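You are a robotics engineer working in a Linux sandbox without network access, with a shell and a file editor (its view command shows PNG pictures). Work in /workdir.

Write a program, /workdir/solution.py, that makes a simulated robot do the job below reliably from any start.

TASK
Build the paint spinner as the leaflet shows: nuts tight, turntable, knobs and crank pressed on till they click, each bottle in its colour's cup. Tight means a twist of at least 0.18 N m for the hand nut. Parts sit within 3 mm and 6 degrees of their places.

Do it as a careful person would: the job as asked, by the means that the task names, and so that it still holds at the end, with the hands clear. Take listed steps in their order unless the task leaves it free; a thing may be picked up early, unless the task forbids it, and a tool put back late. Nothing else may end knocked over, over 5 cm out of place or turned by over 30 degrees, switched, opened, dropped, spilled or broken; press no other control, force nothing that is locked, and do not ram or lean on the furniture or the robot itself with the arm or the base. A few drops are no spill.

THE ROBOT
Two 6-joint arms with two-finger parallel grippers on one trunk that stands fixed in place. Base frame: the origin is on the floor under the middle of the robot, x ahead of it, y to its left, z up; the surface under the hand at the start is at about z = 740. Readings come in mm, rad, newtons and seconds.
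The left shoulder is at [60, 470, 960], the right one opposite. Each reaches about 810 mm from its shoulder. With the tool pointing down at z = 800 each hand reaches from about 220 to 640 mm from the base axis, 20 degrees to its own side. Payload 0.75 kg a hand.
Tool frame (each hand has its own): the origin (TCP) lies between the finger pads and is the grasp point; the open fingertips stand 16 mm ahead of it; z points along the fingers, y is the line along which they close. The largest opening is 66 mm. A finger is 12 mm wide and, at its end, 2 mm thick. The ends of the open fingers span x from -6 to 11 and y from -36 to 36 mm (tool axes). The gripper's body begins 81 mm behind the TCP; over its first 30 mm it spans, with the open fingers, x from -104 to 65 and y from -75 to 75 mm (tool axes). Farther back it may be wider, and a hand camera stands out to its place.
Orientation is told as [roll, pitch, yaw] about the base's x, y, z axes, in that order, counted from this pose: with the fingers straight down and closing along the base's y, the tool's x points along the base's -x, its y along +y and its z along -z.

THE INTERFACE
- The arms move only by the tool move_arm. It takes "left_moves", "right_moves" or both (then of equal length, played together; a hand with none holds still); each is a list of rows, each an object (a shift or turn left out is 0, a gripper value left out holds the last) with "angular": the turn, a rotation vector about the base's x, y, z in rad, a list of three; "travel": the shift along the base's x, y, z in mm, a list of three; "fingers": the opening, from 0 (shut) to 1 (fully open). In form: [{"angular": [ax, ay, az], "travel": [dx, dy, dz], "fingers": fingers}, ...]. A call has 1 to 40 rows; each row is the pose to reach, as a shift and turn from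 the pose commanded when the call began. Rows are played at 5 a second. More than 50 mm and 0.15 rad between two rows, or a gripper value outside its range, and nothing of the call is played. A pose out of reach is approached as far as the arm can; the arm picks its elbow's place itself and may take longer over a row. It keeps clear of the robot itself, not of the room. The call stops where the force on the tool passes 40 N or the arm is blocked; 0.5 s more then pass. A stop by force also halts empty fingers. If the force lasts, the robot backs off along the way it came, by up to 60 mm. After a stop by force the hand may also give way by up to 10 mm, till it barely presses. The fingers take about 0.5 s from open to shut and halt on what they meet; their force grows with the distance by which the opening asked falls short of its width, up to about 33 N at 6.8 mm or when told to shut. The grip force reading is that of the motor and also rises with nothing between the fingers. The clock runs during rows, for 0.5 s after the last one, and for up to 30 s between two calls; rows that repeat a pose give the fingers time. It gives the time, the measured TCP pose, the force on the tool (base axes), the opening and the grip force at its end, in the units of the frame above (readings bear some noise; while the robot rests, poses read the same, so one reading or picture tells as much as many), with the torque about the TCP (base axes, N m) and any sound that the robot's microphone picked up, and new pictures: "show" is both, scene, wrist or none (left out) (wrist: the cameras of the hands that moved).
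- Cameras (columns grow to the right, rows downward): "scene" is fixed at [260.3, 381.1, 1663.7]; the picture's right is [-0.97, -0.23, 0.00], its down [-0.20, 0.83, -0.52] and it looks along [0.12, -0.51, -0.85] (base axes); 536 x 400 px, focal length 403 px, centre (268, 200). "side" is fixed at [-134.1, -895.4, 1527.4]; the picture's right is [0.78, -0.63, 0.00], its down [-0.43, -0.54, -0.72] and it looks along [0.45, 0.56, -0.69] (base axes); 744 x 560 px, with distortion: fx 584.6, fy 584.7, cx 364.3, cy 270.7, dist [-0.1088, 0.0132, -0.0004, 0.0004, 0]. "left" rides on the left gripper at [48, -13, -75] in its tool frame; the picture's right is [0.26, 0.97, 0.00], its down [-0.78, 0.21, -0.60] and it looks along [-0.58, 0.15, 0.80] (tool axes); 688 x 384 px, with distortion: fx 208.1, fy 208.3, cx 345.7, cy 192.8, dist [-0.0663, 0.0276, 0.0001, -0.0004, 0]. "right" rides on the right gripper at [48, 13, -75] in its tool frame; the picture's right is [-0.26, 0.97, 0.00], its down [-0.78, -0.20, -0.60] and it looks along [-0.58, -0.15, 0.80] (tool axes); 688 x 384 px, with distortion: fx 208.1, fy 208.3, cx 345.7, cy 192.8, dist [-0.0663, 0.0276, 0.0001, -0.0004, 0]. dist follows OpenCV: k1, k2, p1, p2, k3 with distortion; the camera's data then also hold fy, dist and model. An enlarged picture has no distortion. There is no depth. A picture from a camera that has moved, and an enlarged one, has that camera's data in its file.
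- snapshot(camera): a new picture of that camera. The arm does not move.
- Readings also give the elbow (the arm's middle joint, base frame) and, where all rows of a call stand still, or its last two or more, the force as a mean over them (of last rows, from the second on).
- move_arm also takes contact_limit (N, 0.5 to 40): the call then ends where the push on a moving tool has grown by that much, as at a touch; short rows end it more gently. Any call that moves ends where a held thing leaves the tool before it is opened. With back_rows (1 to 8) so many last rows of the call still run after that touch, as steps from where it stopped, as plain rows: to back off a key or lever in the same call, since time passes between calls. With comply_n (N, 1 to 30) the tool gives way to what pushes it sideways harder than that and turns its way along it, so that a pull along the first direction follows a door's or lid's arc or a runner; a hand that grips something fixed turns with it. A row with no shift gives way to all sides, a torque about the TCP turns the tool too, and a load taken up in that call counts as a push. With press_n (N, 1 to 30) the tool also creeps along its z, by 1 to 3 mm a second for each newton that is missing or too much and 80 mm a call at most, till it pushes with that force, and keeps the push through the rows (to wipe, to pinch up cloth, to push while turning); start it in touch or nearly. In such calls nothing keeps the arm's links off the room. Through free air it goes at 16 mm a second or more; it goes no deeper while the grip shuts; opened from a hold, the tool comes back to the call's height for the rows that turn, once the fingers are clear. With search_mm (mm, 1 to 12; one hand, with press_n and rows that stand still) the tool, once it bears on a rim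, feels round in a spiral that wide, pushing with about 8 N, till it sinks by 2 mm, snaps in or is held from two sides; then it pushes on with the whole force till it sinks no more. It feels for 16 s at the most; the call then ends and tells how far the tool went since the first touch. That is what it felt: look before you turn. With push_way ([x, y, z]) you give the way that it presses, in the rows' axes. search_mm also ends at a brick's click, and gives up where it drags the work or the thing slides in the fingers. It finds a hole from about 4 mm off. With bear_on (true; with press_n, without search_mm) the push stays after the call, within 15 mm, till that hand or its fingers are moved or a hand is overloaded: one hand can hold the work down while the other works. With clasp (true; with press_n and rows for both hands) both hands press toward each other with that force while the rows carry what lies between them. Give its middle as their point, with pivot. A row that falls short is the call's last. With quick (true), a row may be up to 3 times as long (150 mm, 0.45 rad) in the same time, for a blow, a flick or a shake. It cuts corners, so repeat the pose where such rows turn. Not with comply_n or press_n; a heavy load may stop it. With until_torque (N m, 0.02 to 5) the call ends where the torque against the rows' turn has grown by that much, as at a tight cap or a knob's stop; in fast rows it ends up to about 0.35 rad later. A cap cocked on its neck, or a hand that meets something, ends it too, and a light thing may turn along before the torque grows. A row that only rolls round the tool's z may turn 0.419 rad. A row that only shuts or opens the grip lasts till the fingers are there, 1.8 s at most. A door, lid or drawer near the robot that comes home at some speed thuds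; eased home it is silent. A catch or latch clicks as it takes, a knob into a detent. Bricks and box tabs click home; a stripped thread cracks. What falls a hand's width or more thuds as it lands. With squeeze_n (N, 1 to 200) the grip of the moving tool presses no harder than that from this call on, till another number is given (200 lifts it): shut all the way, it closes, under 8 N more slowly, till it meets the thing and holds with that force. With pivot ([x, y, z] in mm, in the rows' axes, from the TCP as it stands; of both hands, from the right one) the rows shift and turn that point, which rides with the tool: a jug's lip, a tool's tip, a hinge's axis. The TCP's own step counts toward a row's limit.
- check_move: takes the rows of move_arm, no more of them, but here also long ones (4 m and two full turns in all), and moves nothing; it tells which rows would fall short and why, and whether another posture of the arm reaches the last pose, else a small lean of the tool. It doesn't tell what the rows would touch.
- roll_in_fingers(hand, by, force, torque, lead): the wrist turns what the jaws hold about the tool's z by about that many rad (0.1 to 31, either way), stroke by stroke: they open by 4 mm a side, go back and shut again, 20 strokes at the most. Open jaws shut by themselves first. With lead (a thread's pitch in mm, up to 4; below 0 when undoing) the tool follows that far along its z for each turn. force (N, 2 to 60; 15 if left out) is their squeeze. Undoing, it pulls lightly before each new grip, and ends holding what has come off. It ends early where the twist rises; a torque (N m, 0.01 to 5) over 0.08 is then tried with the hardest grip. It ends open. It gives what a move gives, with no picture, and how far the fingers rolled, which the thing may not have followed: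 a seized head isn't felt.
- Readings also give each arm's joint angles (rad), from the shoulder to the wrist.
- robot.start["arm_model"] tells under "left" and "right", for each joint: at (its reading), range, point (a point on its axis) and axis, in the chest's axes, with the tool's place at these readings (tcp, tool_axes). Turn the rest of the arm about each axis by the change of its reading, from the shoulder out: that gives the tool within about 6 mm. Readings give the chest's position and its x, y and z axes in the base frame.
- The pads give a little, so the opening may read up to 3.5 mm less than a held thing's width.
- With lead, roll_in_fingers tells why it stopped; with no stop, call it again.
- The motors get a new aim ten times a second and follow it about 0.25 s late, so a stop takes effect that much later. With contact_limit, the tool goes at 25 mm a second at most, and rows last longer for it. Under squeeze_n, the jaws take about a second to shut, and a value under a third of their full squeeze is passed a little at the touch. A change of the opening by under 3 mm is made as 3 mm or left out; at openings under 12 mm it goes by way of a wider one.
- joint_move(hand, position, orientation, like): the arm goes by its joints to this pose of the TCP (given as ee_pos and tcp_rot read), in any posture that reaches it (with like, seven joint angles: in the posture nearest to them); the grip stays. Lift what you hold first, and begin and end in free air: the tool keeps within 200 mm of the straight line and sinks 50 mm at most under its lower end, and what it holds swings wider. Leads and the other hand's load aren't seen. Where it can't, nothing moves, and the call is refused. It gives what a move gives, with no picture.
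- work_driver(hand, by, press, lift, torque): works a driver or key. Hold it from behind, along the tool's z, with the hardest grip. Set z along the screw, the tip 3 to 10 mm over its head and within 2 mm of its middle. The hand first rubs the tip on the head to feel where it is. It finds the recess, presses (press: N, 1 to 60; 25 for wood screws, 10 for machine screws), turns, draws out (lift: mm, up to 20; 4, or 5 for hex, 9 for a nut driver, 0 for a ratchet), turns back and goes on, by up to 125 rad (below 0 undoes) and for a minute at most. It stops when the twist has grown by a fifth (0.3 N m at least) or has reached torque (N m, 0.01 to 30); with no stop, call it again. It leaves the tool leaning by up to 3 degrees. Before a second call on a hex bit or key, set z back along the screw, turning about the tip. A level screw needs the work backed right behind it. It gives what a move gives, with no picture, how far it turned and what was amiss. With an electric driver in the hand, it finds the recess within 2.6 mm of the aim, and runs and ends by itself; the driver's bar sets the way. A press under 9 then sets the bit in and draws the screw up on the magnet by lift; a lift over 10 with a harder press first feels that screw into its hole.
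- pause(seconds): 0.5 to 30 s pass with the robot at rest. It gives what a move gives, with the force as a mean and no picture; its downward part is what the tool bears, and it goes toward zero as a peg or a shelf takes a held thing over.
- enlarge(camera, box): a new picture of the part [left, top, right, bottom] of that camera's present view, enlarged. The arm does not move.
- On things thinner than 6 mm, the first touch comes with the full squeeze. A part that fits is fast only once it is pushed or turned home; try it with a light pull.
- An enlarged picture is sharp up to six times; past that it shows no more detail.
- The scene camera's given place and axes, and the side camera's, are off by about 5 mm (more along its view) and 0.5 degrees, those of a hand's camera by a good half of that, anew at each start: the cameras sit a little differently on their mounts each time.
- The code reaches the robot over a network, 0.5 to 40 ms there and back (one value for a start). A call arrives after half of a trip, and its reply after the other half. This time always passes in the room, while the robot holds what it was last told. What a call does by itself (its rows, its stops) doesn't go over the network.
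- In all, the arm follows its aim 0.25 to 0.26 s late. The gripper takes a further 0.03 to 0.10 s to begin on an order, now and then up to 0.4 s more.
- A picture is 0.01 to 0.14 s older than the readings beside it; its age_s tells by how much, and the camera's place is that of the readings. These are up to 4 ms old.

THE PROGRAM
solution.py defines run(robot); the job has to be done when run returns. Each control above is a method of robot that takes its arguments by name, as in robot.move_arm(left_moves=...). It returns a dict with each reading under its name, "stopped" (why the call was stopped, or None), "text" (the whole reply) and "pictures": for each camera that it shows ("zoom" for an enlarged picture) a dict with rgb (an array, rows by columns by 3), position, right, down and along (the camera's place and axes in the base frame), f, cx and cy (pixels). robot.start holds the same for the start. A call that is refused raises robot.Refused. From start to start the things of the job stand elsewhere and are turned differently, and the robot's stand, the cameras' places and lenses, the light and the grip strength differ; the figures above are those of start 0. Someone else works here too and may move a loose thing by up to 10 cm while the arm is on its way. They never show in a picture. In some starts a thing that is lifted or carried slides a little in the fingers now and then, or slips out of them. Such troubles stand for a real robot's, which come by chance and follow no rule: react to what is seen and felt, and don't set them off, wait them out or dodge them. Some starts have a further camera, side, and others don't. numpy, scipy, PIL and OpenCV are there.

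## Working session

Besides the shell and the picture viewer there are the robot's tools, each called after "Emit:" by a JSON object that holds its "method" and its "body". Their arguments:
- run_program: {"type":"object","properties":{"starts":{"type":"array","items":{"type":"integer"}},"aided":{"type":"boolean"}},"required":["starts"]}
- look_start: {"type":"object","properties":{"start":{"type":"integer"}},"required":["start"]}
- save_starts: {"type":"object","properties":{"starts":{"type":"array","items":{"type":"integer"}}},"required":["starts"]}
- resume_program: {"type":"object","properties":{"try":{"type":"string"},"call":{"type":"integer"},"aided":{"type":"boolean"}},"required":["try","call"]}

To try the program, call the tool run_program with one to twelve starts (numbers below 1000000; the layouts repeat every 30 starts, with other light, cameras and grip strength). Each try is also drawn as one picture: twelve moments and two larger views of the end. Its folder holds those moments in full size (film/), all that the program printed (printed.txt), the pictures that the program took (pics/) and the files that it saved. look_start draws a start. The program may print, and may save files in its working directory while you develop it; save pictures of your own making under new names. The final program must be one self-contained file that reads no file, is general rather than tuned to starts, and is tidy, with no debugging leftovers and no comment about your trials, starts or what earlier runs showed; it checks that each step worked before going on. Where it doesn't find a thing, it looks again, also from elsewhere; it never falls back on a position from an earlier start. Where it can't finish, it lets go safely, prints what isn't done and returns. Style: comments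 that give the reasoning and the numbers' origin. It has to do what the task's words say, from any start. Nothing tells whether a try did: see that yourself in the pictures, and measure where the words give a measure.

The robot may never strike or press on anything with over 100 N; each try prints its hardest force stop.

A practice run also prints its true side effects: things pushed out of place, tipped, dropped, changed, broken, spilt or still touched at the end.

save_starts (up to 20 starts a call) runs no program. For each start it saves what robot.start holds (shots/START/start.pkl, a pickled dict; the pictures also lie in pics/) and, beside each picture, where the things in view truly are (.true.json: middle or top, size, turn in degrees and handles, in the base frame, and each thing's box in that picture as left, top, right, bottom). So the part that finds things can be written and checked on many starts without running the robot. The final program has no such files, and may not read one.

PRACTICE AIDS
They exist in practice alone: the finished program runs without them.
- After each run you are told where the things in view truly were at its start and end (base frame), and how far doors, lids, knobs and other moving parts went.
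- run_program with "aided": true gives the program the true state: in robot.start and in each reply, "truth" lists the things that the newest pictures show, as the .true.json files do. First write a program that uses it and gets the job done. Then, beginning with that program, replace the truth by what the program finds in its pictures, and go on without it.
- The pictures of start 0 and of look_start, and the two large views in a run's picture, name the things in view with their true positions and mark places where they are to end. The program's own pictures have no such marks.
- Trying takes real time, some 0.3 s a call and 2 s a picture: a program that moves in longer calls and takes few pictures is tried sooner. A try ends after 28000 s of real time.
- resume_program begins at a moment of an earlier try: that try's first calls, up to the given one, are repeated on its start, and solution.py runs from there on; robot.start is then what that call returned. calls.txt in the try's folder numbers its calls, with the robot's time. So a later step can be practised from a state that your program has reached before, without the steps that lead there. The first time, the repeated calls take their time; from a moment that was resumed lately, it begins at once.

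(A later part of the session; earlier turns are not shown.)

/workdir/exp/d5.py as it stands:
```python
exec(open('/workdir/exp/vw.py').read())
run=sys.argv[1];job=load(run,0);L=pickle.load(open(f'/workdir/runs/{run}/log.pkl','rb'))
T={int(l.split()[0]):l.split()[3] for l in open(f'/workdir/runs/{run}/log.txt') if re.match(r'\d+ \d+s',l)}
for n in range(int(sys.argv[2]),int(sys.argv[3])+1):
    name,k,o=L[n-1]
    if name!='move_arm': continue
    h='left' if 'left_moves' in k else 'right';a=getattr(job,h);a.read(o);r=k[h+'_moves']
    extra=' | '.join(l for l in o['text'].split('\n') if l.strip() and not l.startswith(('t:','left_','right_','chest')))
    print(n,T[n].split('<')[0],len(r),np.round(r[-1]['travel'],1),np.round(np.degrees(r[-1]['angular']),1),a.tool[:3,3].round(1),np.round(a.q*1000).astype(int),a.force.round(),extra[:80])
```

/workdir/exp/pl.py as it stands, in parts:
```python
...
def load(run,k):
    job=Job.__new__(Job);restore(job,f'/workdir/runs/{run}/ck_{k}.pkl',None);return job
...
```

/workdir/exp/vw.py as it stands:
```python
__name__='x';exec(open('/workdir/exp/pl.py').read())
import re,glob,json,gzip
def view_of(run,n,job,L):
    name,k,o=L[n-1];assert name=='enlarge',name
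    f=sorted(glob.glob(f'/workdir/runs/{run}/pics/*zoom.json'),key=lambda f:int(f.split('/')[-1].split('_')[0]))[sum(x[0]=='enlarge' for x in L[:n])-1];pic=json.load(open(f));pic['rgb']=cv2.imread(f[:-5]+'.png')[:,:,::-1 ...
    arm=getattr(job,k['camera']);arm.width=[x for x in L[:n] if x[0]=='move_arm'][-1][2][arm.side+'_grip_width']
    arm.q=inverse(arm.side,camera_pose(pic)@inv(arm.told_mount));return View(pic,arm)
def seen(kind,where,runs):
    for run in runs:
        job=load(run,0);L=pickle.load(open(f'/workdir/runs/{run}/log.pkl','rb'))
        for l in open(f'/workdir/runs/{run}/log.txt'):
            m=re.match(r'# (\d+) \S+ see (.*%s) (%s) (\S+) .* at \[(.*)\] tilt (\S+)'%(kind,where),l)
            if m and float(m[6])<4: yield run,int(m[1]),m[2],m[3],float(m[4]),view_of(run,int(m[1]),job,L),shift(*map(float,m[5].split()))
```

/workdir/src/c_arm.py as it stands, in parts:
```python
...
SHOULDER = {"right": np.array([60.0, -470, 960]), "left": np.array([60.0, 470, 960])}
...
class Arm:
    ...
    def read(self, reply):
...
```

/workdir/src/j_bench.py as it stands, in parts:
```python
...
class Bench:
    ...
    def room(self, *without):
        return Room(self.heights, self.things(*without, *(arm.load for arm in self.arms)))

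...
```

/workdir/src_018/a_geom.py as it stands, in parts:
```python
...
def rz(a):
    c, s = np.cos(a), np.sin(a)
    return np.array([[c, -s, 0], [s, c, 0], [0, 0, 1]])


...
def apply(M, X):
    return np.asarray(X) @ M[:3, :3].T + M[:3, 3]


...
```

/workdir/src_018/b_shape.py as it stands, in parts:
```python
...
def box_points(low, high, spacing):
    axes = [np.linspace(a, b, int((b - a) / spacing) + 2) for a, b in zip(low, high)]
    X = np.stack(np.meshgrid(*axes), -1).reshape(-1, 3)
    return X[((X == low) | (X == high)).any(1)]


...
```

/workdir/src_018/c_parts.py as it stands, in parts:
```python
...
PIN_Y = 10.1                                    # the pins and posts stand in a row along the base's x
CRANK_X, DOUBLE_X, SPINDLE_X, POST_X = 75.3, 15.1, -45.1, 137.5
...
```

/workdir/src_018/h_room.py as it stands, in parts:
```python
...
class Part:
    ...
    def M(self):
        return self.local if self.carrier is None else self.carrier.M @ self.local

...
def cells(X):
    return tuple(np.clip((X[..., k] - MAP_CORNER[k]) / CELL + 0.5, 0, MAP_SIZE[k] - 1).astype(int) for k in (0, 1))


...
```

```bash
cd /workdir && grep -n '"nut"' -A2 src/c_parts.py | head -8 | cut -c1-200; sed -n 50,142p src/h_room.py; rm -f v/a.jpg; cat > exp/d11.py <<'E'
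exec(open('/workdir/exp/vw.py').read())
ims=[]
for run in ('019_start143','019_start113','019_start126','019_start96','019_start78','019_start63'):
    job=load(run,0);h=job.room(job.base).heights
    im=cv2.applyColorMap(np.clip((h-739)*12,0,255).astype(np.uint8),cv2.COLORMAP_TURBO);im[cells(apply(job.base.M,box_points((-155,-85,0),(155,85,1),4)))]=255
    i,j=cells(job.base.M[:3,3]);ims.append(im[i-115:i+115,j-110:j+110])
cv2.imwrite('/workdir/v/a.jpg',cv2.resize(np.vstack([np.hstack(ims[:3]),np.hstack(ims[3:])]),None,fx=1.6,fy=1.6,interpolation=0))
import json
for s in range(30):
    t=json.load(open(glob.glob(f'/workdir/shots/{s}/pics/*scene.true.json')[0]));t=t if isinstance(t,list) else t['things']
    b=[x for x in t if 'base' in str(x.get('name'))][0];m=np.array(b['middle']);a=np.radians(b.get('turn',b.get('turn_deg',0)))
    print(s,round(max(min(np.linalg.norm((m+rz(a)@(x,PIN_Y,0)-sh)[:2]) for sh in SHOULDER.values()) for x in(-POST_X,POST_X))),end='; ')
print(b)
E
python3 exp/d11.py 2>&1 | tail -3
```

```text
94:    "nut": nut_shape(),
95-    "guard": Shape().lathe([(13.6, 0), (67.6, 0), (75.1, 44), (71.9, 44), (65.2, 3), (13.6, 3), (13.6, 0)], "teal"),
96-    "turntable": Shape().lathe([(0, 0), (38, 0), (38, 3), (8.75, 3), (8, 20.7), (0, 20.7)], "purple"),
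--
110:    "nut": [0, 35], "guard": [0], "turntable": [0], "dish": [0], "knob": [0, 104], "crank": [0, (90, 0), (-90, 0)],
111-    "grip": [0, 90], **{colour + " bottle": [0, 90] for colour in CUPS},
112-}
--


def footprint(X):
    """The cells under the convex hull of these points."""
    hull = cv2.convexHull(np.stack(cells(X)[::-1], -1).astype(np.int32))
    return cv2.fillConvexPoly(np.zeros(MAP_SIZE, np.uint8), hull, 1) > 0


def map_to_picture(view, z):
    lens = np.array([[view.f, 0, view.centre[0]], [0, view.f, view.centre[1]], [0, 0, 1]])
    return lens @ view.pose[:3, :3].T @ np.c_[(0, CELL, 0), (CELL, 0, 0), np.r_[MAP_CORNER, z] - view.eye]


def laid_flat(view, image, z):
    """A view's image on the map's grid, as if all that it shows lay at this height."""
    return cv2.warpPerspective((image * (1 - view.hidden)).astype(np.float32), map_to_picture(view, z),
                               MAP_SIZE[::-1], flags=cv2.INTER_LINEAR | cv2.WARP_INVERSE_MAP)


def colour_chart(views, colours):
    """For each colour, the share of the views that show it at each cell. Tall things that only
    look like parts, such as the leaflet's drawings, fall on other cells in each view."""
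    seen, chart = 0, dict.fromkeys(colours, 0)
    for view in views:
        seen = seen + laid_flat(view, 1, CHART_HEIGHT)
        for colour in colours:
            chart[colour] = chart[colour] + laid_flat(view, view.colour(colour), CHART_HEIGHT)
        view.maps.clear()
    return {colour: total / np.maximum(seen, 2.5) for colour, total in chart.items()}


def height_map(views, chart, parts):
    """The heights of all but the parts. Nothing stands in the way of a ray that ends on bare
    table, on a mat or on a known part; two views have to agree on that."""
    steps = np.array([CHART_HEIGHT, 765, 780, 800, 825, 855, 900, 950])
    passes = np.zeros((len(steps),) + MAP_SIZE, np.float32)
    mats = patch_areas(chart["mat"] > 0.5) > 5000               # the leaflet has small patches of their grey
    near_mats = (distance_to(mats) < 25).astype(np.float32)
    for view in views:
        mat = view.colour("mat") * cv2.warpPerspective(near_mats, map_to_picture(view, MAT), tuple(view.size))
        bare = (view.colour("wood") + mat > 0.4).astype(np.uint8)
        for part in parts:
            outline = cv2.convexHull(np.clip(view.project(part.points[::3]), -2e4, 2e4).astype(np.int32))
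            cv2.polylines(cv2.fillConvexPoly(bare, outline, 1), [outline], True, 1, 7)
        specks = np.ones((int(9 * view.f / (view.eye[2] - TABLE)) | 1,) * 2)        # paint, print and borders
        bare = cv2.morphologyEx(cv2.morphologyEx(bare, cv2.MORPH_OPEN, np.ones((3, 3))), cv2.MORPH_CLOSE, specks)
        passes += np.maximum.accumulate([laid_flat(view, bare, z) for z in steps])
        view.maps.clear()
    heights = np.r_[steps, UNSEEN][(passes < 1.5).sum(0)].astype(np.float32)
    wood = patch_areas(chart["wood"] > 0.3)
    pegs = (wood > 0) & (wood < 1200) & ~np.any([footprint(part.points) for part in parts], axis=0)
    low = np.where(distance_to(mats) < distance_to(wood >= 1200) + CELL, np.where(pegs, PEG_TOP, MAT), TABLE)
    laid_out = np.concatenate([MAP_PLACES[mats]] + [part.points[::20, :2] for part in parts])
    across = np.linalg.eigh(np.cov(laid_out.T))[1][:, 0]
    across *= np.sign(across[0])
    in_front = MAP_PLACES @ across < np.percentile(laid_out @ across, 20)       # the table's edge and the gap before it
    heights = np.where((heights == CHART_HEIGHT) | in_front | (distance_to(mats) < 12), low, heights).astype(np.float32)
    heights[(abs(MAP_PLACES) < STAND[:2]).all(-1)] = STAND[2]
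    for shoulder in SHOULDER.values():
        cv2.circle(heights, [int(k) for k in cells(shoulder)[::-1]], int(ARM_FOOT / CELL), UNSEEN, -1)
    return heights


def with_margin(X, margin):
    return np.c_[X, np.broadcast_to(margin, len(X))]


@cache
def hand_points(opening):
    """Points on the hand, each with the margin that it needs: rows of x, y, z, margin."""
    fingers = np.concatenate(finger_points(opening, np.r_[16:-20:-3, -20:-71:-8]))
    body = [with_margin(box_points(low, high, spacing), spacing / 2)
            for (low, high), spacing in zip(HAND_BOXES, (14, 9, 18, 14, 18, 20))]
    return np.concatenate([with_margin(fingers, 1 + 0.05 * (TIP - fingers[:, 2]))] + body)


class Room:
    """Tells how far points are, sideways, from whatever is higher than they."""

    def __init__(self, heights, parts):
        self.heights = heights.copy()
        for part in parts:
            X = part.points
            np.maximum.at(self.heights, cells(X), np.maximum(X[:, 2], heights[cells(X)] + 1))   # it may have been seen too low
        self.field = np.zeros((len(LEVELS) + 1,) + MAP_SIZE, np.uint8)      # in quarters of a mm
        for k, level in enumerate(LEVELS):
            self.field[k + 1] = np.minimum(4 * distance_to(self.heights > level), 255)

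    def clearance(self, poses, points):
        """The least room round the points, beyond their margins, at each of the poses."""
        X = points[:, :3] @ np.swapaxes(poses[:, :3, :3], 1, 2) + poses[:, None, :3, 3]
        level = np.searchsorted(LEVELS, X[..., 2] - points[:, 3] + 1)     # the fingertips may just touch the table
        return (self.field[(level, *cells(X))] / 4 - CELL / 2 - points[:, 3]).min(1)
    b=[x for x in t if 'base' in str(x.get('name'))][0];m=np.array(b['middle']);a=np.radians(b.get('turn',b.get('turn_deg',0)))
                                                                   ~^^^^^^^^^^
KeyError: 'middle'
```

View /workdir/v/a.jpg

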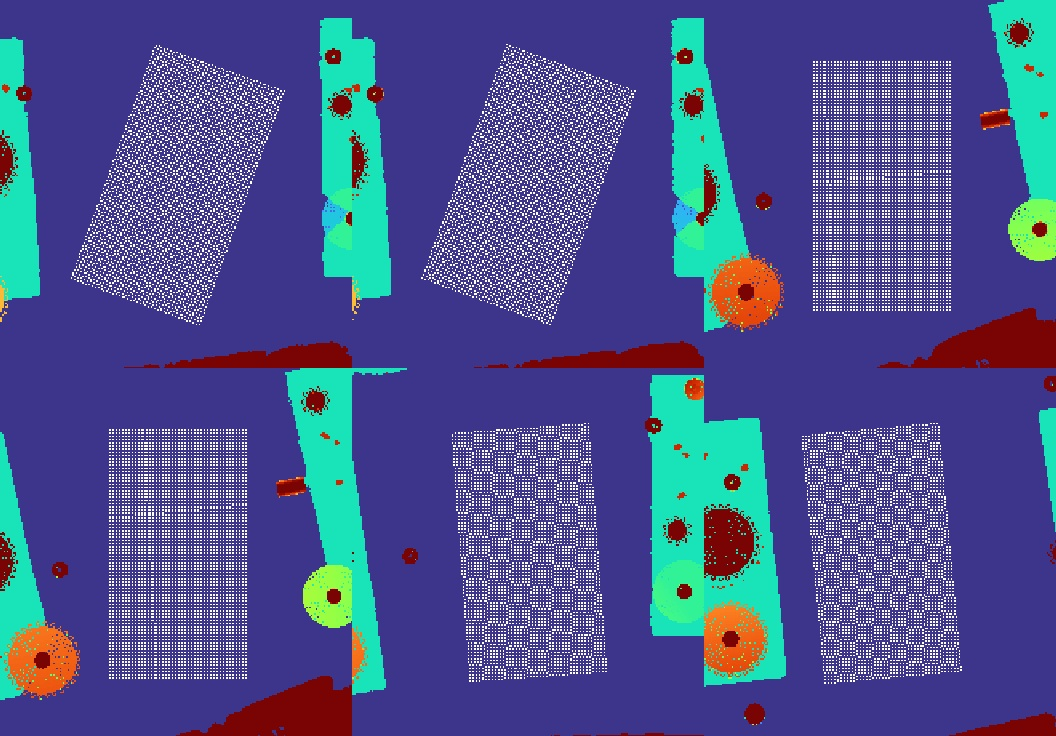

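```bash
cd /workdir && grep -n 'def nut_shape' -A7 src/c_parts.py; grep -n "^PIN_TOP\|^CRANK_X\|^SPINDLE_X\|^TABLE\|^POST_X\|^PIN_Y\|^TIP\|^COARSE" src/*.py; grep -n "def slide_into_place" -A26 src/d_see.py; cat > exp/d12.py <<'E'
exec(open('/workdir/exp/vw.py').read())
R=[]
for s in range(30):
    t=json.load(open(glob.glob(f'/workdir/shots/{s}/pics/*scene.true.json')[0]));t=t if isinstance(t,list) else t['things']
    b=[x for x in t if 'base' in str(x.get('name'))][0];k=[k for k in b if 'middle' in k or 'centre' in k][0];m=np.array(b[k]);a=np.radians(b[[k for k in b if 'turn' in k or 'yaw' in k][0]])
    R.append((round(max(min(np.linalg.norm((m+rz(a)@(x,PIN_Y,0)-sh)[:2]) for sh in SHOULDER.values()) for x in(-POST_X,POST_X))),s))
print(sorted(R))
E
python3 exp/d12.py 2>&1 | tail -2
```

```text
71:def nut_shape():
72-    shape = Shape().teeth(12, [(12, 3.08), (12.8, 0.3)], 4.4, 14.2, "black")
73-    shape.lathe([(12.3, 4.4), (12.3, 13.9)], "black", skip=(0, 1)).lathe([(0, 0), (8, 0), (8, 4.4)], "black", skip=(1, 2))
74-    return shape.lathe([(5, 14.9), (3.25, 14.9), (3.25, 12)], "black", skip=(0, 2))
75-
76-
77-def bottle_shape(colour):
78-    return (Shape().lathe([(0, 0), (11, 0), (11.9, 1), (11.9, 46), (7.6, 51.7)], colour, skip=(4,))
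src/c_parts.py:8:TABLE, MAT, PLATE = 740.0, 746.0, 749.0     # heights of the table, the parts' mats and the base's top
src/c_parts.py:39:PIN_Y = 10.1                                    # the pins and posts stand in a row along the base's x
src/c_parts.py:40:CRANK_X, DOUBLE_X, SPINDLE_X, POST_X = 75.3, 15.1, -45.1, 137.5
src/c_parts.py:41:PIN_TOP, POST_TOP, CUP_TOP = 28.2, 54.5, 17.5
src/c_parts.py:127:TIP = 16.0
src/d_see.py:194:COARSE, FINE = (24, 12, 6), (4, 3, 2)       # reaches of the search in pixels, round by round
253:def slide_into_place(view, shape, M, reach):
254-    """Slides the shape across the picture by up to reach mm, at its own height, to where its
255-    edges and colours fit best. Returns how well they do, and the pose."""
256-    middle = apply(M, shape.middle)
257-    edges = Edges(view, shape, M, spacing=max(3, shape.size * view.scale(middle) / 25))
258-    if edges.outline.sum() < 8:
259-        return 0, M
260-    count = min(int(reach * view.scale(middle) / 1.5) + 1, 20)
261-    steps = np.stack(np.meshgrid(*[np.arange(-count, count + 1) * 1.5] * 2), -1).reshape(-1, 2)
262-    uv = edges.uv[:, None] + steps
263-    shown, outline = view.shows(uv), edges.outline
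264-    inner, outer = (view.colours_at(edges.names[outline], uv[outline] + k * edges.normal[outline, None]) for k in (-2, 2))
265-    merit = ((edges.along_grain(view, uv) * shown).mean(0) + 0.5 * ((inner - outer) * shown[outline]).mean(0))
266-    target = view.at_height(view.project(middle) + steps[merit.argmax()], middle[2])
267-    return merit.max() * min(edges.share + 0.4, 1), moved(M, np.r_[0, 0, 0, target - middle])
[(492, 11), (509, 17), (519, 0), (519, 1), (526, 16), (533, 5), (544, 12), (553, 24), (554, 15), (568, 27), (577, 9), (580, 13), (582, 8), (590, 7), (590, 22), (591, 4), (593, 29), (595, 19), (598, 25), (599, 26), (603, 28), (612, 21), (619, 10), (620, 20), (640, 2), (642, 14), (694, 3), (699, 18), (705, 6), (723, 23)]
```

```bash
cd /workdir && python3 exp/d5.py 019_start67 428 471 | sed -E 's/ +/ /g; s/right joints allow.*\] ?//; s/right hand out of reach, approached as far as the arm can/OOR/' | head -42; grep -E "^(43[0-4]|44[1-4]) " runs/019_start67/log.txt | grep -o "right hand out.*" | cut -c1-260
```

```text
428 fingers 1 [0. 0. 0.] [0. 0. 0.] [482.5 -50.9 809.4] [ 811 1145 492 -66 1516 -2285] [-1. 0. 2.] 
429 run_down 40 [-0.2 -0.2 -0.4] [-5. 4.5 96.2] [481.4 -50. 803.8] [ 815 1159 483 -70 1516 2312] [-5. -3. 0.] 
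430 fingers 1 [0. 0. 0.] [0. 0. 0.] [481.9 -51. 803.8] [ 813 1155 491 -70 1512 2312] [ 0. 1. -1.] 
431 tighten 6 [ 3.4 3.5 47.3] [ 1.8 -1.7 -0.3] [482.5 -52. 830.9] [ 812 1131 448 -73 1576 2317] [ 5. 6. -1.] 
432 swing_to 40 [-0.1 1.3 8. ] [ 8.7 -1.1 -98.2] [486. -48.1 855.1] [ 810 1111 407 -65 1601 -2243] [1. 1. 0.] 
433 swing_to 2 [0. 0. 0.] [-0.2 0. 2.4] [485.5 -48.6 852.4] [ 809 1109 421 -65 1593 -2283] [2. 1. 1.] 
435 approach 2 [ -4.5 -2.2 -26. ] [-1.9 1.8 0.2] [483.5 -50.5 838.7] [ 809 1133 420 -63 1594 -2289] [-3. -4. 1.] 
436 approach 5 [ 2. 1.9 -8.5] [ 0.4 -0.5 -0.1] [485.1 -49.2 831. ] [ 809 1155 401 -64 1588 -2289] [-3. -3. 1.] 
437 approach 1 [ 0.5 1.1 33. ] [ 1.6 -1.5 -0.2] [484.6 -49. 836.4] [ 810 1135 422 -65 1581 -2286] [ 6. 6. -1.] 
438 approach 4 [ -3.3 -3.4 -33. ] [-1.9 1.8 0.1] [482.4 -52.7 824.4] [ 809 1132 468 -67 1557 -2286] [3. 3. 1.] 
439 tighten 5 [ 2.1 1.9 -11.5] [ 0.4 -0.4 0. ] [484.3 -50.4 818.3] [ 810 1139 474 -68 1532 -2284] [-3. -3. 1.] 
440 fingers 1 [0. 0. 0.] [0. 0. 0.] [485. -50.9 818.3] [ 809 1141 471 -69 1532 -2281] [-4. -5. 1.] 
441 run_down 40 [0.4 0.4 0.5] [-5.1 3.5 96.1] [482.1 -46.6 807.3] [ 811 1188 413 -51 1554 2309] [10. 12. 2.] 
442 fingers 1 [0. 0. 0.] [0. 0. 0.] [481.8 -49.8 807.5] [ 808 1188 413 -52 1567 2312] [ 1. 1. -0.] 
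443 tighten 6 [-1.5 -1.6 39.4] [ 0.4 -0.4 -0.3] [479.3 -52.5 829.2] [ 808 1164 389 -54 1626 2316] [ 1. 1. -2.] 
444 swing_to 40 [3.3 3. 9.2] [ 7.7 -3.6 -98. ] [479.9 -52.4 835.5] [ 808 1201 294 -53 1688 488] [ 1. 3. -2.] OOR: row 17 (row 17: joint
445 swing_to 2 [-0.1 -0.1 0.3] [-0.2 0. 2.4] [480.2 -51.5 841.6] [ 808 1200 276 -51 1700 446] [ 3. 2. -1.] 
447 approach 40 [ -7.8 -6. -23.4] [ 4.2 -2. -108.5] [477.3 -56.7 839.7] [ 806 1036 608 -55 1501 3056] [ 4. 4. -2.] OOR: row 20 (row 20: joint
448 approach 40 [ 8.3 4.3 23.8] [-2.9 1.2 90.2] [482.1 -53.5 858.2] [ 784 1193 236 6 1738 1556] [ 1. 2. -1.] OOR: row 38 (row 38: the a
449 approach 8 [ 0.4 0. -0.4] [-1.1 0.2 18.1] [482.6 -54.7 866.4] [ 782 1174 246 6 1742 1317] [ 0. 1. -0.] OOR: row 7 (row 7: the arm
450 approach 40 [-1.1 2.1 -7.6] [ 1.2 0. -30. ] [479.6 -56.3 841.2] [ 783 1111 456 7 1607 1832] [-1. -0. -2.] 
451 approach 40 [ 0.5 0.7 -7.4] [ 1.3 0. -30.2] [481. -54.1 839.7] [ 787 1069 544 -3 1528 2366] [7. 8. 0.] 
452 approach 40 [ -2.9 -1.9 -32.3] [ -0.8 1.3 -30.3] [480.6 -54.5 830.7] [ 792 1058 595 -15 1483 2900] [-7. -8. -0.] 
453 approach 40 [ 2.4 3. -3.5] [ 1.3 -1.3 -30.4] [480.8 -54.3 826.4] [ 790 1060 606 -11 1468 3058] [-5. -6. -0.] OOR: row 16 (row 16: joint
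454 approach 40 [-1.1 0.1 -7.2] [ 0.5 -0.3 -30.5] [482.7 -56.2 827.7] [ 784 1063 595 -7 1478 3059] [-3. -2. 1.] OOR: row 4 (row 4: joint 6
455 approach 3 [ 0.1 0.1 -0.2] [ 0.1 -0. -0.8] [482.9 -59. 821.3] [ 778 1059 624 0 1456 3059] [4. 4. 1.] 
456 approach 23 [-0.5 7.7 18. ] [ -0.7 -2.7 -52.2] [482.8 -59.2 820.6] [ 778 1061 624 0 1457 3059] [-0. -1. -0.] OOR: row 2 (row 2: joint 6
457 approach 40 [-0.3 4.9 5.1] [ -0.3 -1.6 -30.5] [484.9 -61. 822.8] [ 770 1062 614 9 1466 3061] [-4. -5. 0.] OOR: row 4 (row 4: joint 6
458 approach 30 [-0.3 3.4 3.6] [ -0.2 -1.1 -21.5] [487.4 -63.5 820.6] [ 760 1061 625 21 1454 3062] [4. 4. 0.] OOR: row 4 (row 4: joint 6
459 tighten 40 [-3.5 9.6 -5.3] [ -1.4 -2.3 -38.1] [488.2 -64.5 820.5] [ 758 1060 627 21 1453 3060] [1. 0. 0.] OOR: row 2 (row 2: joint 6
460 tighten 15 [-1.4 3.2 -1.7] [ -0.4 -0.7 -12.5] [489.2 -66.1 818.1] [ 752 1057 641 31 1441 3060] [3. 3. 2.] OOR: row 3 (row 3: joint 6
461 fingers 1 [0. 0. 0.] [0. 0. 0.] [488.6 -65.2 820.1] [ 751 1054 641 39 1442 3062] [0. 2. 2.] 
462 fingers 1 [0. 0. 0.] [0. 0. 0.] [489.1 -65.6 819.9] [ 751 1054 641 36 1442 3062] [2. 2. 0.] 
463 tighten 6 [ 2.7 2.6 52.6] [ 1.7 -1.8 -0.4] [491.5 -65.9 853. ] [ 749 1029 579 33 1518 3062] [ 1. 2. -2.] 
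464 swing_to 40 [ -8.9 9.8 -36.5] [ -0.5 1.7 -91.5] [485.6 -56.4 836.5] [ 796 1105 483 -52 1562 -1557] [4. 3. 1.] 
465 swing_to 8 [-1.2 1.7 -1.6] [-2.7 0.7 41.2] [485.6 -53.4 839. ] [ 804 1109 465 -66 1567 -2272] [-6. -5. -0.] 
467 approach 5 [ 1.6 2.3 -8.4] [ 0.2 -0.2 0. ] [487.6 -51.3 832.8] [ 804 1129 446 -67 1558 -2275] [2. 1. 1.] 
468 approach 1 [-2.5 1.4 32.4] [ 0.9 -0.8 0.6] [481.9 -51.6 839.8] [ 810 1117 448 -63 1586 -2281] [ 5. 6. -2.] 
469 approach 5 [ 2.2 -2.7 -34.9] [-1.5 1.1 -0.1] [482.6 -50.1 830.9] [ 811 1142 426 -64 1584 -2281] [-5. -5. 1.] 
470 tighten 6 [ 0.4 -0.8 -20.8] [-0.4 0.4 0.1] [483.3 -51.9 810.4] [ 809 1160 459 -69 1541 -2281] [-5. -4. 1.] 
471 fingers 1 [0. 0. 0.] [0. 0. 0.] [484.1 -50.8 806.8] [ 809 1160 472 -67 1520 -2282] [-2. -1. 0.] 
right hand out of reach, approached as far as the arm can: row 17 (row 17: joint 2 at its end (1 is at the shoulder); short by 2.0 mm and 0.052 rad)
```

```bash
cd /workdir && cat src/ORDER && wc -l src/*.py && cat src/l_job.py
```

```text
src/a_geom.py src/b_shape.py src/c_parts.py src/c_arm.py src/d_see.py src/e_cal.py src/f_start.py src/h_room.py src/g_find.py src/i_plan.py src/j_bench.py src/k_hands.py src/l_job.py
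   110 src/a_geom.py
   182 src/b_shape.py
   253 src/c_arm.py
   149 src/c_parts.py
   267 src/d_see.py
    85 src/e_cal.py
    50 src/f_start.py
   116 src/g_find.py
   142 src/h_room.py
   217 src/i_plan.py
   209 src/j_bench.py
   220 src/k_hands.py
   429 src/l_job.py
  2429 total


# ---------------------------------------------------------------------------------------------
# The job.
# ---------------------------------------------------------------------------------------------

CLICKS = ("turntable", "knob", "crank", "grip")
PECKED = ("grip", "bottle")         # a search that rubs would turn the crank, or tip a lightly held bottle
SEATED = 3.5                        # heights are known to about 2 mm, and no part can stick under 6 mm
SLID_OFF = 9.5                      # a hand that has strayed farther has left even the widest pin
ON_TEETH = 13.0                     # a gear that stands on another's teeth is 6 to 10 mm above its seat
NUT_RUN, NUT_PITCH = 7.0, 1.0       # a nut drops on to its thread so far above its seat
LAST_STROKE = 0.4                   # rad: so little that the base, should it turn along, stays in place
TIGHT = 0.24                        # N m as read: the 0.18 asked for, and the 0.06 that the joints' friction may take
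HARDEST = 0.31                      # at a little more, the fingers slip over the nut's lobes


def longest_run(good):
    """The start and the length of the longest stretch of true values round a ring."""
    edges = np.flatnonzero(np.diff(np.r_[0, good, good, 0]))
    return max(zip(edges[::2], edges[1::2] - edges[::2]), key=lambda run: run[1], default=(0, 0))


class Job(Builder):
    def peck(self, arm, step, goal):
        """Lowers the load at the likeliest places round the goal, one by one, till it enters.
        Returns how far above the goal it is held up."""
        places = np.c_[np.indices((17, 17)).reshape(2, -1).T / 2 - 4, np.zeros(17 ** 2)]
        chance, aim = np.exp(-(places ** 2).sum(1) / (2 * 1.6 ** 2)), goal      # sight is good to about 1.6 mm
        for _ in range(12):
            tried = (arm.tool - goal)[:3, 3] * (1, 1, 0)
            height = self.sink(arm, aim)
            note("pecked", tried, height)
            if height < step.entry - 5:
                return height
            chance *= 0.1 + ramp(np.linalg.norm(places - tried, axis=1), 0.5, 2)
            aim = offset(goal, places[chance.argmax()])
            arm.move(raised(aim, height + 13), 8)
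            arm.approach(raised(aim, height + 3), 10 * UPWARD, tries=2)
        raise Mishap("won't go on")

    def work_in(self, arm, step, goal):
        """Lowers the load toward its seat, and feels for the way on where it catches. A part that
        has entered and then jams is only held crooked: it slides home as soon as it is let go."""
        clicks, pecked = self.clicks(), step.kind.endswith(PECKED)
        height = self.peck(arm, step, goal) if pecked else self.sink(arm, goal)
        note("sunk", height, (arm.tool - goal)[:2, 3])
        seat_level = goal[2, 3] + np.clip(height - step.entry, 0, 4)        # a touch on the rim tells that best
        left = lambda: arm.tool[2, 3] - seat_level
        for _ in range(3):
            if (before := left()) > step.free and not pecked:
                arm.feel_round(3)
                note("searched", left())
                if aside(arm.tool, goal) > SLID_OFF:
                    raise Mishap("has slid off")
            if left() > before - 1.5:
                break
        if height > step.free and left() > step.entry - 20 and self.clicks() == clicks:
            self.check_load(arm)            # the hand also sinks when its load swings between the pads
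            if tilt_of(arm.load.M) > 0.14:
                raise Mishap("has tipped in the fingers")
        if left() > max(step.free, step.entry - 8):
            raise Mishap("won't go on")
        if step.kind in MESHING:
            seat = pose(goal[:3, :3], raised(arm.tool, -left())[:3, 3]) @ arm.load.local
            for turn in np.radians((12, -12, 18, 6, -6)):
                if SEATED < left() < ON_TEETH:
                    turned = seat @ pose(rz(turn)) @ inv(arm.load.local)
                    arm.move(raised(arm.tool, 4), 4)            # else the other gear would turn along
                    arm.move(raised(turned, left()), 8)
                    self.sink(arm, turned)
                    note("turned", left())

    def lower_guard(self, arm, step, goal):
        """The guard tilts in the fingers sooner than hold the hand up, so only sight tells where
        it is: the spindle, and with it the collar, shows through its hole."""
        guard, hover = arm.load, step.entry + 3
        self.sink(arm, raised(goal, hover), 0)
        for attempt in range(4):
            self.check_load(arm)
            view = arm.look(guard.M[:3, 3], 70)
            self.see_rider(view, self.fitted["spindle"])
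            eye, collar = apply(inv(guard.M), [view.eye, apply(self.base.M, (SPINDLE_X, PIN_Y, BRIDGE_TOP + step.entry))])
            seen_at = lambda z: collar + (eye - collar) * (z - collar[2]) / (eye - collar)[2]
            note("collar", collar, seen_at(0), seen_at(step.entry))
            if attempt and np.linalg.norm(seen_at(step.entry)[:2]) < 2.2:
                return
            target = apply(guard.M, seen_at(0) if attempt else collar)      # a guard that isn't down lies on the collar
            if attempt:
                arm.move(raised(goal, hover + 5), 6)
                self.check_load(arm)
            goal = offset(goal, (target - (goal @ guard.local)[:3, 3]) * (1, 1, 0))
            arm.approach(raised(goal, hover), 8 * UPWARD, within=0.6)
            note("sunk", self.sink(arm, goal, 1), (arm.tool - goal)[:2, 3])
        raise Mishap("won't go on")

    def press(self, arm, clicks):
        """Pushes down ever harder till there are more clicks than these, or the robot would soon stop."""
        start = arm.tool
        for force in (12, 17, 21, 24, 27, 29, 31, 31):
            if self.clicks() > clicks:
                break
            if gap(arm.tool, start)[0] > SLID_OFF + 3:      # it also has a little way to go down
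                raise Mishap("has slid off")
            arm.push(force)
        note("pressed", arm.force, arm.clicks)
        arm.bear(4)

    def press_with_tips(self, part, clicks):
        """Presses on the middle of a part's top with shut fingers."""
        X, room = part.shape.points, self.room(part)
        top = apply(part.M, UPWARD * X[np.hypot(X[:, 0], X[:, 1]) < 3, 2].max())
        tools = np.array([pose(hand_axes(k * SPIN, lean), top) @ shift(-1, 0, -TIP)
                          for lean in (0, 0.17, 0.35, 0.52) for k in range(len(SPINS))])
        costs = np.array([effort(arm, room, tools, 0) + 15 * (1 + tools[:, 2, 2]) for arm in self.arms])
        k, best = np.unravel_index(costs.argmin(), costs.shape)
        arm, hold = self.use(self.arms[k]), inv(part.M) @ tools[best]
        self.travel(arm, raised(part.M @ hold, 35), WIDE_OPEN)
        self.see_host(arm, part, top)
        arm.fingers(0, 20)
        arm.approach(raised(part.M @ hold, 8), 10 * UPWARD)
        self.sink(arm, part.M @ hold, 6)
        self.press(arm, clicks)
        arm.move(raised(arm.tool, 35), 8)
        arm.fingers(WIDE_OPEN)

    def seat_of(self, part, step):
        """The pose of a part on its seat, turned as it is now; for a nut, at the top of its thread."""
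        turn = heading((inv(self.base.M) @ part.M)[:3, 0]) * (step.kind != "bridge")
        return pose(self.base.M[:3, :3] @ rz(turn),
                    apply(self.fitted[step.host].M, step.seat) + UPWARD * NUT_RUN * (step.kind == "nut"))

    def height_seen(self, arm, part, step):
        """How far above its seat a part is seen that the hand has let go; infinite if it isn't there."""
        shape, most = part.shape, max((part.M - self.seat_of(part, step))[2, 3], 0)
        for again in (False, True):
            if again:
                self.look_from_above(self.use(arm), part.middle, 170 + shape.size / 3)
                self.see_base(arm.look())
                most = step.entry
            seat, others, tried = self.seat_of(part, step), self.in_front(part), []
            view = arm.look(apply(raised(seat, most / 2), shape.middle), 1.1 * shape.size + 25 + most / 2)
            for height in np.arange(0, most + 2, 3):
                M = sharpen([view], shape, raised(seat, height), belief((0.01, 0.01, 0.1), 1), others)
                tried.append((merit_of([view], shape, M, others, 0.2) - 0.05 * (height > 0), M))
            merit, M = max(tried, key=lambda t: t[0])
            miss = difference(M, seat)
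            note("seen on seat", merit, miss[3:], np.degrees(miss[:3]), np.array([t[0] for t in tried])); overlay(view, [(shape, M)], "seat " + part.kind, others)
            if merit > FAIR_FIT and np.linalg.norm(miss[3:5]) < 3 and np.linalg.norm(miss[:2]) < min(0.1, 8 / shape.size):
                part.put(M, self.base)
                if miss[5] < SEATED or again:
                    return miss[5]
        return np.inf

    def comes_free(self, arm):
        """Lifts the load a little, unless it has left the hand or sticks where it is."""
        if arm.lost_load():
            return False
        before = arm.tool
        arm.move(raised(before, 15), 5)
        if arm.force[2] > -1.5 * TOUCH:
            return True
        arm.move(before, 5)
        return False

    def insert(self, arm, step):
        """Brings the load on to its seat, or well on the way, and lets it go."""
        goal, clicks = self.bring_over(arm, step), self.clicks()
        note("over", (arm.tool - goal)[:3, 3], np.degrees(difference(arm.tool, goal)[:3]))
        try:
            if step.kind == "dish":
                self.sink(arm, goal, 0.5)
                self.check_load(arm)
            elif step.kind == "guard":
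                self.lower_guard(arm, step, goal)
            else:
                self.work_in(arm, step, goal)
            if step.kind in CLICKS:
                self.press(arm, clicks)
        except Mishap as mishap:
            note("insert:", mishap)
            if self.clicks() == clicks and self.comes_free(arm):
                raise
        self.let_go(arm, self.base)

    def bring_home(self, part, step, arm, hold, clicks):
        """Checks that a part which has been let go is on its seat, and helps it on where it isn't."""
        for attempt in range(4):
            height = self.height_seen(arm, part, step)
            if self.clicks() > clicks if step.kind in CLICKS and attempt < 2 else height < SEATED:
                if step.kind in CLICKS and self.clicks() == clicks:
                    print(f"The {step.kind} is pressed on and looks seated, but no click was heard.")
                part.put(self.seat_of(part, step), self.base)
                return
            if height > step.entry or GRIPS[step.kind].radius or attempt == 3:
                break
            if step.kind in CLICKS:
                self.press_with_tips(part, clicks)
            else:
                self.grasp(arm, part, hold)
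                self.work_in(arm, step._replace(free=SEATED) if attempt else step, raised(arm.tool, -height))
                self.let_go(arm, self.base)
        part.put(part.M, None)
        raise Mishap("isn't on its seat")

    def clicks(self):
        return sum(arm.clicks for arm in self.arms)

    def stroke_for(self, nut, seat):
        """The arm, the hold and the range of turns about the post that give the longest stroke."""
        G, own = holds("nut")
        G, room, options = raised(G, 2.5) @ shift(x=1), self.room(nut), []
        turns = np.array([pose(rz(a)) for a in np.radians(range(0, 360, 5))])
        for arm in self.arms:
            poses = (seat @ turns)[None] @ G[:, None]
            good = (effort(arm, room, poses, opening_for("nut"), 40) < 4.5) & (arm.joints_for(poses.reshape(-1, 4, 4))[:, 4] > 0.4).reshape(len(G), -1)
            for hold, cost, (first, count) in zip(G, own, map(longest_run, good)):
                middle, half = np.radians(5 * (first + (count - 1) / 2)), min(np.radians(5 * (count - 1) / 2), 2.3)
                options.append((half / (1 + cost), arm, hold, middle + half, middle - half))
        best = max(options, key=lambda option: option[0])
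        if best[3] - best[4] < 0.4:
            raise Failure("no hand can turn the nut")
        return best[1:]

    def run_down(self, arm, path):
        """A light stroke, till the nut resists. Returns the share of it that was made."""
        if arm.follow(path, learn=False, until_torque=0.12):
            return 1.0
        return np.linalg.norm(np.array(path) - arm.q, axis=1).argmin() / len(path)

    def wrench(self, arm, turned_by, axis):
        """A short, hard stroke in steps that each add no more twist than is missing. Returns the twist reached."""
        angle, twists = 0.0, [0.0] * 5
        while angle < LAST_STROKE and np.mean(twists[-5:]) < HARDEST:
            more = np.clip(HARDEST + 0.08 - twists[-1], 0.02, 0.3) / STIFFNESS[5]
            arm.send([arm.command + turned_by(angle + more) - turned_by(angle)] * 2)
            angle += more
            twists.append(arm.twist_about(axis))
        note("wrench", angle, np.array(twists))
        return np.convolve(twists, np.ones(5) / 5).max()        # one reading alone is off by up to 0.1 N m

    def tighten(self, nut, step):
        """Screws a nut down, stroke by stroke. Each stroke begins with the same approach from
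        above, so that the joints' friction doesn't let the hand wander."""
        arm, hold, start, end = self.stroke_for(nut, self.base.M @ shift(*step.seat))
        note("strokes", arm.side, np.degrees(tilt_of(hold @ pose(DOWN))), hold[:3, 3], start, end)
        opening, place, turned, snug = opening_for("nut"), np.array(step.seat), 0.0, False
        proof, lift = 0, 1.5 * (hold[2, 2] < -0.99)      # upright fingers come nearest to the bridge
        thread = lambda a: pose(rz(a), (0, 0, a * NUT_PITCH / 2 / np.pi))
        tool = lambda a: raised(self.base.M @ pose(rz(a), place), lift + max(NUT_RUN - thread(turned)[2, 3], 0) / 2) @ hold
        self.travel(self.use(arm), raised(tool(start), 30), opening)
        self.see_host(arm, self.base, nut.middle)
        self.see([arm.look(nut.middle, 55)], nut, belief((0.004, 0.004, 0.3), (2, 2, 0.5)))
        place[:2] = nut.local[:2, 3]
        for _ in range(int(2 * np.pi * (NUT_RUN + 4) / NUT_PITCH / (start - end)) + 30):
            first = min((start + end + LAST_STROKE) / 2, start) if snug else start
            arm.swing_to(arm.joints_for(raised(tool(first), 26)))
            self.see_base(arm.look())
            try:
                arm.approach(raised(tool(first), 16), 10 * UPWARD, within=1.5, tries=2)
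                arm.move(tool(first), 5)
                arm.fingers(0, 33 if snug else 8)
                if abs(arm.width - GRIPS["nut"].width + 0.5) > 2:
                    raise Mishap("wasn't between the fingers")
                frame = arm.tool @ inv(hold)
                note("gripped", (arm.tool - tool(first))[:3, 3], arm.width)
                turned_by = lambda a: arm.joints_for(frame @ thread(-a) @ hold)
                if snug:
                    twist = self.wrench(arm, turned_by, frame[:3, 3])
                    snug = twist > 0.1
                else:
                    share = self.run_down(arm, [turned_by(a) for a in np.linspace(0, start - end, int((start - end) / 0.12) + 2)])
                    turned, twist, snug = turned + share * (start - end), 0, share < 1
                    lift = min(lift + (arm.force[2] > TOUCH - 1), 3.5)        # the fingertips scrape on the bridge
                    note("stroke", turned, arm.twist_about(frame[:3, 3]), arm.width, (arm.tool @ inv(hold) - frame)[:3, 3], arm.force)
            except Mishap as mishap:
                note("mishap", mishap)
                twist = 0
            if twist:
                arm.send([arm.command - arm.lead_for(twist=-twist)] * 2)
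            arm.fingers(opening)
            arm.move(raised(arm.tool, 26), 8)
            proof += int(twist >= TIGHT) + int(twist >= HARDEST)
            if proof >= 3:              # two strokes at least have found it tight
                nut.local = shift(*place)
                self.see_base(arm.look())
                return
        raise Failure("the nut doesn't get tight")

    def route(self, step, part, avoid, *without):
        """The first move on a part's way to its seat, were these other parts not there."""
        room, seats = self.room(part, *without), seats_for(step, self.fitted[step.host].M, self.base.M)
        askew = part.shape.size < 45 and 0.1 < tilt_of(part.M) < 1.45       # only the table makes it truly level
        return plan(self.arms, part, room, self.usable, lambda arm, G: seat_costs(arm, room, step, seats, G).min(1),
                    2 * DETOUR * askew, avoid)

    def make_way(self, step, part, avoid):
        """Puts another loose part aside, the smallest that opens a way for this one."""
        loose = [other for other in self.parts if other.carrier is None and other is not part]
        for other in sorted(loose, key=lambda other: other.shape.size):
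            if way := self.route(step, part, avoid, other):
                self.locate(other)
                needed = [other.points] + [apply(M, part.shape.points) for M in (part.M, way.stop) if M is not None]
                elsewhere = self.usable & (distance_to(np.any([footprint(X) for X in needed], axis=0)) > 20)
                if move := plan(self.arms, other, self.room(other), elsewhere, lambda arm, G: np.zeros(len(G)), np.inf):
                    note("make way", other.kind, move.arm.side, move.stop[:3, 3])
                    self.take(move.arm, other, move.hold)
                    return self.set_down(move.arm, [move.stop])
        raise Mishap("is out of reach")

    def fetch(self, step, part, avoid):
        """Gets a part into a hand in a hold that suits its seat, by way of stops if need be."""
        self.empty_hands()
        for _ in range(5):
            self.locate(part)
            move = self.route(step, part, avoid)
            if not move:
                self.make_way(step, part, avoid)
                continue
            note("plan", step.kind, move.cost, move.arm.side, np.degrees(tilt_of(part.M)), np.degrees(tilt_of(move.hold @ pose(DOWN))),
                 move.hold[:3, 3], move.stop if move.stop is None else move.stop[:3, 3])
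            avoid.append(part.M @ move.hold)
            self.take(move.arm, part, move.hold)
            avoid.pop()
            if move.stop is None:
                return
            self.set_down(move.arm, [move.stop])
        raise Mishap("was put down again and again")

    def back_off(self):
        """Notes what has fallen out of a hand, and takes the hands and their loads clear of the work."""
        for arm in self.arms:
            part = arm.load
            if part and arm.lost_load():
                arm.load = None
                part.put(raised(part.M, MAT - part.M[2, 3]), None)
            if arm.tool[2, 3] < PLATE + 130:
                if not arm.load:
                    arm.fingers(arm.width + 6)
                arm.move(offset(arm.tool, (20 if arm.load else 35) * way_out(arm.tool)), 6)

    def empty_hands(self):
        """Puts any load down on a free spot, or where it came from."""
        for arm in self.arms:
            if arm.load:
                self.set_down(arm, [self.taken_from] + stops_for(arm.load, self.taken_from, self.room(), self.usable))

    def recover(self, regrip):
        """Takes stock after a mishap. A part that is still held stays so, unless regrip."""
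        self.back_off()
        arm = next((arm for arm in self.arms if arm.load), self.nearer_arm(self.base.middle))
        if arm.load:
            try:
                self.check_load(arm)
            except Mishap:
                regrip = True
            if regrip:
                self.empty_hands()
        self.find_base_again(self.use(arm))

    def persist(self, kind, action):
        """Tries an action on a part till it ends without a mishap."""
        for attempt in range(8):
            try:
                if attempt:
                    self.recover(attempt % 2 == 0)
                return action()
            except Mishap as mishap:
                note("mishap", mishap)
                failure = Failure(f"the {kind}: {mishap}")
        raise failure

    def choose(self, step):
        """The nearest loose part for this step. One that the survey missed is looked for now."""
        seat = apply(self.fitted[step.host].M, step.seat)
        loose = [part for part in self.parts if part.kind == step.kind and part.carrier is None]
        if loose:
            return min(loose, key=lambda part: np.linalg.norm(part.middle - seat))
        part = Part(step.kind, self.base.M @ shift(x=300))
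        self.locate(part)
        self.heights[(distance_to(footprint(part.points)) < 25) & (self.heights > PEG_TOP)] = MAT
        self.parts.append(part)
        return part

    def carry_out(self, step):
        part, avoid, last = self.choose(step), [], None

        def fit_part():
            nonlocal last
            if part.carrier is None:
                self.fetch(step, part, avoid)
            if part.carrier is not self.base:
                last = part.carrier, inv(part.local), self.clicks()
                self.insert(part.carrier, step)
            self.bring_home(part, step, *last)

        self.persist(step.kind, fit_part)
        self.fitted[step.kind] = part
        if step.kind == "nut":
            self.persist(step.kind, lambda: self.tighten(part, step))

    def steps(self):
        """The leaflet's steps. It leaves the bottles' order free: the hand doesn't have to reach over one."""
        reach = lambda step: min(np.linalg.norm(apply(self.base.M, step.seat) - shoulder) for shoulder in SHOULDER.values())
        return STEPS[:-len(CUPS)] + sorted(STEPS[-len(CUPS):], key=reach, reverse=True)

    def withdraw(self):
        """Leaves the hands empty and clear of the work."""
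        self.back_off()
        self.empty_hands()
        self.park(*self.arms)


def run(robot):
    job, to_do = Job(robot), list(STEPS)
    try:
        job.survey()
        to_do = job.steps()
        while to_do:
            job.carry_out(to_do[0])
            to_do.pop(0)
        print("The paint spinner is built.")
    except (Failure, Mishap, robot.Refused) as trouble:
        print(f"Stopped: {trouble}. Not done: {', '.join(step.kind for step in to_do)}.")
    for _ in range(3):
        try:
            return job.withdraw()
        except (Mishap, robot.Refused) as trouble:
            print(f"The hands aren't clear yet: {trouble}.")
```

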